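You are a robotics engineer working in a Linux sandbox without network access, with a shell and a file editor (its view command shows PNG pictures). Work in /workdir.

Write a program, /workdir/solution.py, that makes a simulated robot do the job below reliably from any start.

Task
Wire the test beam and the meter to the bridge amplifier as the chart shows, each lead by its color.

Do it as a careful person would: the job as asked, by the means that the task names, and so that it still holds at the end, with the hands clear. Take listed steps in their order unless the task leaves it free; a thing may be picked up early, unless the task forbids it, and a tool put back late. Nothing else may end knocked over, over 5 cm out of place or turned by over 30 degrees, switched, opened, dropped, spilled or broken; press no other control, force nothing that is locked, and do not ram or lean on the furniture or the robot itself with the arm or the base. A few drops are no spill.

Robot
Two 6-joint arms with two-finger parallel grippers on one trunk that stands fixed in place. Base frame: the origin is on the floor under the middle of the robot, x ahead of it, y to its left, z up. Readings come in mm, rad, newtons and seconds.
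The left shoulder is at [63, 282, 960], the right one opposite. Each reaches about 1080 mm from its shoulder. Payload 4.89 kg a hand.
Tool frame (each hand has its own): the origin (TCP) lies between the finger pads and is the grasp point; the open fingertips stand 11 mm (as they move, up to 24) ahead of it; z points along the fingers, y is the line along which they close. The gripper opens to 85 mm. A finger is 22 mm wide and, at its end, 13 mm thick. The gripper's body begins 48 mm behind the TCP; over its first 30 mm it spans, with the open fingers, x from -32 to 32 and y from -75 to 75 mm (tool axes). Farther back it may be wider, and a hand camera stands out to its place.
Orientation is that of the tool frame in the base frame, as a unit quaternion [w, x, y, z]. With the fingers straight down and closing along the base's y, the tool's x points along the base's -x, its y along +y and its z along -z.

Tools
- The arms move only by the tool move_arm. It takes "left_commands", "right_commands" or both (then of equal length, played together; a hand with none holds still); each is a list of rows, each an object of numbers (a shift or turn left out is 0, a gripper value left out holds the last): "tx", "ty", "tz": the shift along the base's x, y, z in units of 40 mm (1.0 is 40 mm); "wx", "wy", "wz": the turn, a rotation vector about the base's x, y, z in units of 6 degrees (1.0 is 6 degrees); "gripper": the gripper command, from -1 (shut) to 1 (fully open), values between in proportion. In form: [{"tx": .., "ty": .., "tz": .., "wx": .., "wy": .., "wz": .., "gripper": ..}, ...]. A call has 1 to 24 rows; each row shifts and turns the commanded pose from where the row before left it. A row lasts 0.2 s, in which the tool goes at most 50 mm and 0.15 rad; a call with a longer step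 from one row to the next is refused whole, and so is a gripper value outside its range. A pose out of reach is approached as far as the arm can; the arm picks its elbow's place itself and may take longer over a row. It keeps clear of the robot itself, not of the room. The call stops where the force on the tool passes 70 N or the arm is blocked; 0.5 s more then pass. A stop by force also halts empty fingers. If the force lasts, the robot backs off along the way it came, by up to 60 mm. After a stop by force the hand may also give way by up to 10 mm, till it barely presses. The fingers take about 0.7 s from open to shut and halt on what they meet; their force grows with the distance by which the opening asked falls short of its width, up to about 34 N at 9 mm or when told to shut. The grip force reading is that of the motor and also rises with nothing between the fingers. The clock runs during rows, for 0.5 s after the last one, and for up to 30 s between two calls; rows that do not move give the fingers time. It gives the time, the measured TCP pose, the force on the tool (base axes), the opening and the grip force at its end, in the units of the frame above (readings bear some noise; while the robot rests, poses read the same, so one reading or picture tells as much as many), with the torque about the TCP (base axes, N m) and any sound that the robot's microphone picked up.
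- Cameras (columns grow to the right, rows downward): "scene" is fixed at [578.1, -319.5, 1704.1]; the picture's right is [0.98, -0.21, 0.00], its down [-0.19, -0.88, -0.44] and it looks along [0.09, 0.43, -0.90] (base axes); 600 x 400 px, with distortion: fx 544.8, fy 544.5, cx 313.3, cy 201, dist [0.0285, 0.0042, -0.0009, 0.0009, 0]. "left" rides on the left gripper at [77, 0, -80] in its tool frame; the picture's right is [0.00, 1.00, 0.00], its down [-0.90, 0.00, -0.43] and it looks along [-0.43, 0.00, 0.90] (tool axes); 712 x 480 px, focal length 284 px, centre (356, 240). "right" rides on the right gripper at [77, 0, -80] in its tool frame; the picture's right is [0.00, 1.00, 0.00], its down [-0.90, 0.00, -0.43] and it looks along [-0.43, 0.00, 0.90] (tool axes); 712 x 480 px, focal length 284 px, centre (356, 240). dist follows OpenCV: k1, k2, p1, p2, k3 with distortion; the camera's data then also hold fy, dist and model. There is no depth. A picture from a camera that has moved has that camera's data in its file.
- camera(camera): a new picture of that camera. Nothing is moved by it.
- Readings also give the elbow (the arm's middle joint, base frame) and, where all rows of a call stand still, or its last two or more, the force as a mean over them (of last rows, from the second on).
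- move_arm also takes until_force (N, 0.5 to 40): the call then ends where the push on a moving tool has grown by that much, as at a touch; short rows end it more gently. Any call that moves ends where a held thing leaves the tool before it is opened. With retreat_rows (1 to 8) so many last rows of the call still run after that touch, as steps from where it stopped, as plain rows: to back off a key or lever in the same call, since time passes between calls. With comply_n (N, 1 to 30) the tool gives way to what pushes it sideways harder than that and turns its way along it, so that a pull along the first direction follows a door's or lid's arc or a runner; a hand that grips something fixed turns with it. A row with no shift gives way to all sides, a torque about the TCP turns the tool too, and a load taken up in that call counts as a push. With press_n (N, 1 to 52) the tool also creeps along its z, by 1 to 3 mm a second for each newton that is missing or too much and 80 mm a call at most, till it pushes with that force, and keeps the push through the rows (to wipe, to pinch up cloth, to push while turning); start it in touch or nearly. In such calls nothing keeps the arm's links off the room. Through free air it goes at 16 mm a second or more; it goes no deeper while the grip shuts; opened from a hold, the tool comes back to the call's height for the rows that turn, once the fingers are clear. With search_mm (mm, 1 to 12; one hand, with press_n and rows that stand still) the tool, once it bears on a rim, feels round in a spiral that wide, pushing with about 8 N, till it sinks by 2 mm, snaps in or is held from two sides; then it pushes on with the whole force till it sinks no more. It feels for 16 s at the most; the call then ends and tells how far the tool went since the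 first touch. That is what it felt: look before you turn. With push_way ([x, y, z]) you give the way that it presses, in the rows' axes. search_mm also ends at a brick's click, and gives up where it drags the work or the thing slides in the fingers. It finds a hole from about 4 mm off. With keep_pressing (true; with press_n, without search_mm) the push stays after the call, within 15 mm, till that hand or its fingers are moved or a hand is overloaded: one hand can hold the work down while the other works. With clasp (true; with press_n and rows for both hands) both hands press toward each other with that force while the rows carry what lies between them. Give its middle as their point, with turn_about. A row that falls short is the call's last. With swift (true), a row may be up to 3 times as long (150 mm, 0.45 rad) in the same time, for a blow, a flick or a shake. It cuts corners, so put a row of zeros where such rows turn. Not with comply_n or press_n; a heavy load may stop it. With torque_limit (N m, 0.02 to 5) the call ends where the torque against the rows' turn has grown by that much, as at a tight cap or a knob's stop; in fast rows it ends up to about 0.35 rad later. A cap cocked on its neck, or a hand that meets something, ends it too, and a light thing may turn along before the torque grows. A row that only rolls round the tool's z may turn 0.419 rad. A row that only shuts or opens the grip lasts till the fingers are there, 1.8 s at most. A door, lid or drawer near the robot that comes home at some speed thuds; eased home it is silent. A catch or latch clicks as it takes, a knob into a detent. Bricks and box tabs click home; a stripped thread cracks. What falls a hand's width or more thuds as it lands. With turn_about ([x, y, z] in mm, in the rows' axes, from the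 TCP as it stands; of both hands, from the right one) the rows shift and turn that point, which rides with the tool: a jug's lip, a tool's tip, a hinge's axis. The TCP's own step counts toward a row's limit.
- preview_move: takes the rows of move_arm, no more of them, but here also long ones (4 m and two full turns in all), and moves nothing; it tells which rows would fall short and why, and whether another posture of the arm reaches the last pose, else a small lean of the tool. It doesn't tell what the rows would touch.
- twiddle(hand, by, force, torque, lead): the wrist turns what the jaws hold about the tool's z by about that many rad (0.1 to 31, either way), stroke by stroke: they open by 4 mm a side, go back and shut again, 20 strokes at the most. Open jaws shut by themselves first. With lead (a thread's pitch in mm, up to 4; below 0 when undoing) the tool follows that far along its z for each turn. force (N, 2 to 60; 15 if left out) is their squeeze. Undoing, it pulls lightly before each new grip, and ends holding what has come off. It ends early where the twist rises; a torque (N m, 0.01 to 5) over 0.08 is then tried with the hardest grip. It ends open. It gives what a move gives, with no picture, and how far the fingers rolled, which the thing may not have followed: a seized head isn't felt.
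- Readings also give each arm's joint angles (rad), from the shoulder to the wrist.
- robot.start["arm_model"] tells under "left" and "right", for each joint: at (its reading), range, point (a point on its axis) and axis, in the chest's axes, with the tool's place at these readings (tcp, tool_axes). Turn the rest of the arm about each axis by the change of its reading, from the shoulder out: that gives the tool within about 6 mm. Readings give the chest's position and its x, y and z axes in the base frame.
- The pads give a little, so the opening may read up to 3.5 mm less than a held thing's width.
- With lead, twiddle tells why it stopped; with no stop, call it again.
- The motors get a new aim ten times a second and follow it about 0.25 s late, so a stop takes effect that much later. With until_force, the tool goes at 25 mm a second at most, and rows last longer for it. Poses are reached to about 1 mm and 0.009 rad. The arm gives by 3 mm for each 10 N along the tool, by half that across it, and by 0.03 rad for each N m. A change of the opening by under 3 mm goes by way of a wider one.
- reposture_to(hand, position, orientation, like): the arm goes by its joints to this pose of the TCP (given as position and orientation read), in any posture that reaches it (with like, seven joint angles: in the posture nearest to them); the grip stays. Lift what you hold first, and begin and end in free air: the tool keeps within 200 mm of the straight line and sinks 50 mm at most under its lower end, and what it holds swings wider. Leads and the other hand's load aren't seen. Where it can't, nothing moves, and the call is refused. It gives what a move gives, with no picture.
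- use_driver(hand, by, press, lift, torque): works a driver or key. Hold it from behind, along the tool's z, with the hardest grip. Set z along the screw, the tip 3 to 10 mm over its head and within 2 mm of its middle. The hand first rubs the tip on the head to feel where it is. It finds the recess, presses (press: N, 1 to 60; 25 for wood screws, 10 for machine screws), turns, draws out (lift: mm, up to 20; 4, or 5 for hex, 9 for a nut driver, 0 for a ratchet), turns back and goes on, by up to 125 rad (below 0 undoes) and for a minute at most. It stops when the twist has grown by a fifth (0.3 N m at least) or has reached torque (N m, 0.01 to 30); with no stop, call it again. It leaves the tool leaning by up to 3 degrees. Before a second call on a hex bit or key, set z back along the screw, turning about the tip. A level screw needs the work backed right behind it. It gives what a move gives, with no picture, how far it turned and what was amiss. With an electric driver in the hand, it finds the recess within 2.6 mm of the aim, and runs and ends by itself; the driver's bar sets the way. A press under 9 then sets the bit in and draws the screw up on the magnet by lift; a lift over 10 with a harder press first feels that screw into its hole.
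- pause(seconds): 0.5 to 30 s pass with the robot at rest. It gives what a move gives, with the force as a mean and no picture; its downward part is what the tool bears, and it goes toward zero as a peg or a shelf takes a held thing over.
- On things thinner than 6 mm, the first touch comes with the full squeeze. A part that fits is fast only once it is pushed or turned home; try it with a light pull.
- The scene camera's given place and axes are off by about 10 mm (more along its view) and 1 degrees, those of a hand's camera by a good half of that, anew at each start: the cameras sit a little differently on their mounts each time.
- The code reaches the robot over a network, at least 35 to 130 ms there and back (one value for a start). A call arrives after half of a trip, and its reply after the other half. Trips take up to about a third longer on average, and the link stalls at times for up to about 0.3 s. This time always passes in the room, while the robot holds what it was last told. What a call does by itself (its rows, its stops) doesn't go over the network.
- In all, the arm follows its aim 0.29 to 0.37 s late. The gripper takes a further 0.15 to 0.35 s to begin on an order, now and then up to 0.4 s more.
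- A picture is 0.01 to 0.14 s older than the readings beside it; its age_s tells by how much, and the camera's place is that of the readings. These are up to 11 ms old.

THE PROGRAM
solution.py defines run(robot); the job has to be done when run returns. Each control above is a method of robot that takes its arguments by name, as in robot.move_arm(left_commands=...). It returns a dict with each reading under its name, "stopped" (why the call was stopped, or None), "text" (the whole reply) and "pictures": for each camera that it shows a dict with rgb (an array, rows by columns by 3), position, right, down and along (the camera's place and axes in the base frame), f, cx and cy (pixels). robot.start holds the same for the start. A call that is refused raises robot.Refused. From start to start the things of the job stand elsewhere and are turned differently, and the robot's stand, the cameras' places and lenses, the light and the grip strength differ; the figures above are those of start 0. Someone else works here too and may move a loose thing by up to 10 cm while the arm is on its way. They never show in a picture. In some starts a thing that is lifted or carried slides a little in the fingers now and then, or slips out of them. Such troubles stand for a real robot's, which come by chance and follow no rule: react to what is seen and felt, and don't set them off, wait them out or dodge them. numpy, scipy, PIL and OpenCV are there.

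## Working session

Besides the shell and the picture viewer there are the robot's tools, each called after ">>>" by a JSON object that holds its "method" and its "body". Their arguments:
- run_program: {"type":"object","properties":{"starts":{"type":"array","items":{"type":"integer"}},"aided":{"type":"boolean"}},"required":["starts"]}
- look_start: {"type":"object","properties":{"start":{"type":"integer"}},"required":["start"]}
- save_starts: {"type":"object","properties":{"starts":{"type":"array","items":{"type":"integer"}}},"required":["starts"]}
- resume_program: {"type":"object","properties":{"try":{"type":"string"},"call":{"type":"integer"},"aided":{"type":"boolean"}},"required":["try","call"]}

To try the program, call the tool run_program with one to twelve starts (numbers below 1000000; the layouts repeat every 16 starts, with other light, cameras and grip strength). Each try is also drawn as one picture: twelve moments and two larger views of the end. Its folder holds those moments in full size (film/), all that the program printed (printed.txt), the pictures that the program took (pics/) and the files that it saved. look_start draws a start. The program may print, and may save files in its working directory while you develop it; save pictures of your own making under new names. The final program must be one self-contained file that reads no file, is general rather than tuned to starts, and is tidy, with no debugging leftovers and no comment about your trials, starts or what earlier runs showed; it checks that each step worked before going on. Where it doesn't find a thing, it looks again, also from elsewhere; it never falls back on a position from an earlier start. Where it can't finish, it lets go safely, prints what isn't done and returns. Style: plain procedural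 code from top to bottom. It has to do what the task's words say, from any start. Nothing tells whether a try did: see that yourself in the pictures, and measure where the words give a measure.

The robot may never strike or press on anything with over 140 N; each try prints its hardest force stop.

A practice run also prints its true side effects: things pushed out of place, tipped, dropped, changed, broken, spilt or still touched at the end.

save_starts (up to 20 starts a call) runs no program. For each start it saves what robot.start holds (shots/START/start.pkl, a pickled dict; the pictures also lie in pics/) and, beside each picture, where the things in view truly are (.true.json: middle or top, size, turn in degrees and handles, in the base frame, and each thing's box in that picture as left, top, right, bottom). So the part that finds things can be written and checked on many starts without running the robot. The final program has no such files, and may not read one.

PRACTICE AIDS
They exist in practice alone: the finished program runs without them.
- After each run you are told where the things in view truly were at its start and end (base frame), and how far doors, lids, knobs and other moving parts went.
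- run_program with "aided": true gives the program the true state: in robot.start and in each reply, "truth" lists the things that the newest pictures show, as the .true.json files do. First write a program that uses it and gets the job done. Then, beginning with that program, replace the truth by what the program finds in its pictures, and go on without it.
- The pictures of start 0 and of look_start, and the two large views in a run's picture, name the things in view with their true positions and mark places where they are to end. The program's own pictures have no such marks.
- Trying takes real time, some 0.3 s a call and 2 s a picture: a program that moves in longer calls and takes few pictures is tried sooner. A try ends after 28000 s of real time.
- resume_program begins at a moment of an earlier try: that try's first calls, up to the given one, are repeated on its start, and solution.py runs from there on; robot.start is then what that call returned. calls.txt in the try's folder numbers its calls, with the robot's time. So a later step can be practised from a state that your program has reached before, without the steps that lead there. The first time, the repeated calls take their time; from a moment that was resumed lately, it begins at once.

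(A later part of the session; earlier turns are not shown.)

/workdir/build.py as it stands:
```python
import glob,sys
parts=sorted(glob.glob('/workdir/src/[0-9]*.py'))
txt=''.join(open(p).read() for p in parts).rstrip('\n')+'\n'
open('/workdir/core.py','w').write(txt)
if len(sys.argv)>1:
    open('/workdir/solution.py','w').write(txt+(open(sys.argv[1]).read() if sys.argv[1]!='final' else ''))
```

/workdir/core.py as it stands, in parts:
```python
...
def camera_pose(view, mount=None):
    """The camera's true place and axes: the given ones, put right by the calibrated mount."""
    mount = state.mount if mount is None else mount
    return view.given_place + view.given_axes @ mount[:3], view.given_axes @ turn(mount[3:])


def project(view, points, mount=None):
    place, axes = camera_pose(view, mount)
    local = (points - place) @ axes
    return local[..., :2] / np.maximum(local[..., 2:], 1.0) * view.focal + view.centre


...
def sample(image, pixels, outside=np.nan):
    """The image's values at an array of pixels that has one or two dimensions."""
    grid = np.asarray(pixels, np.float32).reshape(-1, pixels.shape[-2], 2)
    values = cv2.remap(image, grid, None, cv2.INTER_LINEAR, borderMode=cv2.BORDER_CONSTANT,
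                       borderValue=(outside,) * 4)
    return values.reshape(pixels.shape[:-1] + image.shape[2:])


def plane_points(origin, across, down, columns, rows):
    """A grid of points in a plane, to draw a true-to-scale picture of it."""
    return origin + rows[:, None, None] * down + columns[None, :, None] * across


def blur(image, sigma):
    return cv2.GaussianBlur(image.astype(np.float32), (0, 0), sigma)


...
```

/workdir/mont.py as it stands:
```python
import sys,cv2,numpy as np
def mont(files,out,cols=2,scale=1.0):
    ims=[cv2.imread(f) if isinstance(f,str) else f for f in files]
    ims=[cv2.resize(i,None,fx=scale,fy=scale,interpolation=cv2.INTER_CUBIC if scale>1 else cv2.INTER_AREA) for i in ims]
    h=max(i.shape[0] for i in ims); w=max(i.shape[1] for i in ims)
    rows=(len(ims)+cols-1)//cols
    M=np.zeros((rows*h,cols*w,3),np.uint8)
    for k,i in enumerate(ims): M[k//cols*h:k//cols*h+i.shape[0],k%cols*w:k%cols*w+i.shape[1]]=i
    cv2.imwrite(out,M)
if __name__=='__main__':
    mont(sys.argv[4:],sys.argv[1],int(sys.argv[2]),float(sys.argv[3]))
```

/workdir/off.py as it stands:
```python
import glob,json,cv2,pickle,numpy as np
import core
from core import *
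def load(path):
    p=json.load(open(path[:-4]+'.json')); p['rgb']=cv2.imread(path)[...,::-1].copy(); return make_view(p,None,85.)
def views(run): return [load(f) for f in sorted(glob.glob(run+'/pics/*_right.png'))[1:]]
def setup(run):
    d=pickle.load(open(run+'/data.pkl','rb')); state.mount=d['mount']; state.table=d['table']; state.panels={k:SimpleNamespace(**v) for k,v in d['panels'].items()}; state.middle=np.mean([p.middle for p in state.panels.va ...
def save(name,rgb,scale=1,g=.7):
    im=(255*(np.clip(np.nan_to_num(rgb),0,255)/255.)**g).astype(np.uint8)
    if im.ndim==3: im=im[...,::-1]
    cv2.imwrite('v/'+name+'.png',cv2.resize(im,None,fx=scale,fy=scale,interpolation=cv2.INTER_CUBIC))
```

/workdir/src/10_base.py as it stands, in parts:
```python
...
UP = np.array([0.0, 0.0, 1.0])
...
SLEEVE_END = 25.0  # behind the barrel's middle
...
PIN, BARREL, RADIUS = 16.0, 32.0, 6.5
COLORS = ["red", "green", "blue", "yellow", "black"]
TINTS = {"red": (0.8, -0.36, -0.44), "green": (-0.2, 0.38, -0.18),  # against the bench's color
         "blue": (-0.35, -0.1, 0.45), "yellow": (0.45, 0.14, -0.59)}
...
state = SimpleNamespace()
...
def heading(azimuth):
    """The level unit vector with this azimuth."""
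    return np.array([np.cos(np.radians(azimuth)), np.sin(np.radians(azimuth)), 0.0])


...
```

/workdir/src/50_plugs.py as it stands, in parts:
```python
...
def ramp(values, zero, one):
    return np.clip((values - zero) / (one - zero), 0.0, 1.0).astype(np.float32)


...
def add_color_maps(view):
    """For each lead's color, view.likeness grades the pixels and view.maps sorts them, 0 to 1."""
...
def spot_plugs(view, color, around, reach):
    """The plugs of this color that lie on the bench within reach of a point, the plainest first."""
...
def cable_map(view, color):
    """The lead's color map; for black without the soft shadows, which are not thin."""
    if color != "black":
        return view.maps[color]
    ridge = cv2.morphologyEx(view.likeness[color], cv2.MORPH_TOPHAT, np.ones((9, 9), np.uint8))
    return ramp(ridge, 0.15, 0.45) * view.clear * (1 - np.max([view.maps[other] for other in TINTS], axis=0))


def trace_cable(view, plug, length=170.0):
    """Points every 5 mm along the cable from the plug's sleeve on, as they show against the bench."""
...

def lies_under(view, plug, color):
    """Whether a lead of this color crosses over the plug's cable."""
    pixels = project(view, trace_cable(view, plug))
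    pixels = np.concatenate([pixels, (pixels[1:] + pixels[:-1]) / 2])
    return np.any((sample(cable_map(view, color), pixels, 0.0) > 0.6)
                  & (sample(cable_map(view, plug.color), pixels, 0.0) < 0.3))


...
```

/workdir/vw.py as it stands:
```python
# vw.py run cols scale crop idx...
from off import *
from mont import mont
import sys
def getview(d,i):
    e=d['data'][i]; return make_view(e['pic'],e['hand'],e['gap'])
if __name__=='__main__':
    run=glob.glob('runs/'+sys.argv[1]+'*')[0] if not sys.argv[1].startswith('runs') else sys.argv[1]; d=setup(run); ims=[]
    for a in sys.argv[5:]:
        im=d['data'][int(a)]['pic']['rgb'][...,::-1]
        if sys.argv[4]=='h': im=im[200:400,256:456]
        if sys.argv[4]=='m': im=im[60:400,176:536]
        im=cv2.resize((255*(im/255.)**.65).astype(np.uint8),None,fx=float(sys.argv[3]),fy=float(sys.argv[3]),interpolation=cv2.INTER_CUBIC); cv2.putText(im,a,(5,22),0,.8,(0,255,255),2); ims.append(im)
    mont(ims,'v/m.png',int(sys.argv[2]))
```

View /workdir/v/m.png

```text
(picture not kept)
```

```bash
cd /workdir && grep -n "pair" runs/010_start12/printed.txt runs/010_start6/printed.txt; tail -3 runs/010_start12/printed.txt
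```

```text
runs/010_start12/printed.txt:2:c32 t42 v9 pair red (amplifier [617.3 -177.2 746.1] 105.6)
runs/010_start12/printed.txt:11:c67 t83 v15 pair red (beam [547.8 -191.6 746.1] 142.8)
runs/010_start12/printed.txt:20:c105 t129 v21 pair blue (beam [732.9 -141.3 746.1] 92.8)
runs/010_start12/printed.txt:29:c143 t177 v27 pair blue (amplifier [789.0 -123.4 746.1] 33.6)
runs/010_start12/printed.txt:38:c178 t221 v33 pair green (beam [694.2 -125.7 746.1] 84.6)
runs/010_start12/printed.txt:47:c217 t277 v39 pair green (amplifier [813.8 -166.0 746.1] 33.4)
runs/010_start12/printed.txt:56:c257 t333 v45 pair black (amplifier [471.6 -108.3 746.1] 56.2)
runs/010_start12/printed.txt:65:c292 t379 v51 pair black (beam [455.1 -88.8 746.1] 144.0)
runs/010_start12/printed.txt:70:c319 t414 v55 pair black (beam [481.0 -158.5 746.1] 136.4)
runs/010_start12/printed.txt:79:c355 t461 v61 pair yellow (amplifier [862.1 -143.7 746.1] 90.2)
runs/010_start6/printed.txt:2:c32 t42 v9 pair red (beam [522.4 -156.2 746.2] 101.8)
runs/010_start6/printed.txt:11:c70 t95 v15 pair red (amplifier [581.8 -135.9 746.2] 43.0)
runs/010_start6/printed.txt:20:c107 t142 v21 pair blue (amplifier [598.1 -73.0 746.2] 103.6)
runs/010_start6/printed.txt:29:c146 t193 v27 pair blue (beam [530.2 -88.2 746.2] 130.2)
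runs/010_start6/printed.txt:38:c183 t240 v33 pair green (beam [680.2 -112.5 746.2] 122.1)
runs/010_start6/printed.txt:47:c221 t288 v39 pair green (amplifier [727.2 -70.4 746.2] 32.8)
runs/010_start6/printed.txt:56:c260 t339 v45 pair black (amplifier [407.2 -103.0 746.2] 74.7)
runs/010_start6/printed.txt:65:c298 t390 v51 pair black (beam [361.9 -83.6 746.2] 157.2)
runs/010_start6/printed.txt:74:c333 t436 v57 pair yellow (amplifier [818.5 -49.8 746.2] 92.2)
c384 t496 v66 snap 15.2 [-1.70 -9.20 0.30]
c384 t496 v66 home [0.69 -0.66 0.40] 0 0
Not done: []
```

```bash
cd /workdir && python3 - <<'E'
import re
p='src/50_plugs.py'; s=open(p).read()
i=s.index('def lies_under(')
s=s[:i]+'''def lead_pixels(view, plug):
    """The pixels of every mm of a lead, from the plug's pin to the middle of the cable."""
    points = np.vstack([plug.middle + np.outer(np.arange(30.0, -SLEEVE_END, -5.0), plug.axis), trace_cable(view, plug)])
    return project(view, np.linspace(points[:-1], points[1:], 5, endpoint=False, axis=1).reshape(-1, 3))


def lies_under(view, plug, other):
    """Whether the two half leads cross, and the first one's color is the one that breaks off there."""
    lines = [lead_pixels(view, each)[15:] for each in (plug, other)]
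    apart = np.linalg.norm(lines[0][:, None] - lines[1], axis=2)
    if apart.min() > 1.5:
        return False
    shown = []
    for each, line, near in zip((plug, other), lines, (apart.min(1) < 3.0, apart.min(0) < 3.0)):
        along = sample(cv2.dilate(view.likeness[each.color], np.ones((2, 2))), line, 0.0)
        shown.append(0.55 if each.color == "black" else along[near].min() / np.median(along))
    return shown[0] < shown[1]


def obstacles(view, plug, cable):
    """Maps of what is in the way, but for this plug and cable: all that lies low, and what may hang high."""
    rest = np.ones_like(view.clear)
    for points, radius in ((plug.middle + np.outer([-16.0, 14.0], plug.axis), RADIUS + 1.0),
                           (plug.middle + np.outer([-SLEEVE_END, BARREL], plug.axis), 4.0), (cable, 3.0)):
        scale = view.focal / ((points.mean(0) - camera_pose(view)[0]) @ camera_pose(view)[1][:, 2])
        cv2.polylines(rest, [np.int32(np.round(project(view, points)))], False, 0.0, int(2 * radius * scale + 6))
    leads = {color: cable_map(view, color) * (rest if color in (plug.color, "black") else 1.0) for color in COLORS}
    dark = blur(view.likeness["black"], 0.5)
    edges = ramp(np.hypot(cv2.Sobel(dark, -1, 1, 0), cv2.Sobel(dark, -1, 0, 1)) / 8, 0.09, 0.15)
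    hanging = {job.color for job in state.jobs if job.done} - {plug.color}
    return SimpleNamespace(view=view, high=np.max([0.0 * rest] + [leads[color] for color in hanging], axis=0),
                           low=np.max([edges * rest, 1 - view.clear] + [leads[color] for color in TINTS], axis=0))


def clutter(room, middle, ahead, half_length, half_width):
    """How many square mm of this patch of bench have something on or above them, as far as one can tell."""
    grid = plane_points(np.r_[middle[:2], state.table], np.cross(ahead, UP), ahead,
                        np.arange(1.0 - half_width, half_width, 2.0), np.arange(1.0 - half_length, half_length, 2.0))
    layers = [sample(room.high, project(room.view, grid + height * UP), 0.0) for height in (12, 21, 30, 39)]
    return 4.0 * (np.max(layers + [sample(room.low, project(room.view, grid + 4.0 * UP), 1.0)], axis=0) > 0.5).sum()
'''
open(p,'w').write(s)
E
cat > t12.py <<'E'
from off import *
from vw import getview
from mont import mont
import sys,time
ims=[]
for run,i in [a.split(':') for a in sys.argv[1:]]:
    d=setup(glob.glob('runs/'+run)[0]); v=add_color_maps(getview(d,int(i))); t0=time.time()
    if run<'009': state.table+=1
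    ps=[p for c in COLORS for p in spot_plugs(v,c,state.middle-130*heading(90),430)[:2]]
    t1=time.time()
    for a in ps:
        for b in ps:
            if a.color<b.color:
                la,lb=lead_pixels(v,a)[15:],lead_pixels(v,b)[15:]; ap=np.linalg.norm(la[:,None]-lb,axis=2)
                if ap.min()<1.5:
                    q=la[ap.min(1).argmin()]; sh=[]
                    for each,line,near in zip((a,b),(la,lb),(ap.min(1)<3,ap.min(0)<3)):
                        al=sample(cv2.dilate(v.likeness[each.color],np.ones((2,2))),line,0.); sh.append(al[near].min()/np.median(al))
                    im=cv2.getRectSubPix(np.uint8(v.rgb[...,::-1]),(40,40),tuple(map(float,q))); im=cv2.resize(np.uint8(255*(im/255.)**.7),None,fx=5,fy=5,interpolation=cv2.INTER_CUBIC)
                    top=b.color if lies_under(v,a,b) else a.color
                    cv2.putText(im,'%s top %s'%(run[-2:],top),(3,15),0,.55,(255,255,255),2); cv2.putText(im,'%s%.2f %s%.2f'%(a.color[:3],sh[0],b.color[:3],sh[1]),(3,192),0,.55,(255,255,255),2); ims.append(im)
print(t1-t0)
mont(ims,'v/m.png',8)
E
python3 build.py && python3 t12.py $(for r in runs/00[78]*; do echo $(basename $r):1; done) $(for r in runs/010*; do echo $(basename $r):9; done)
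```

```text
8.698205471038818
```

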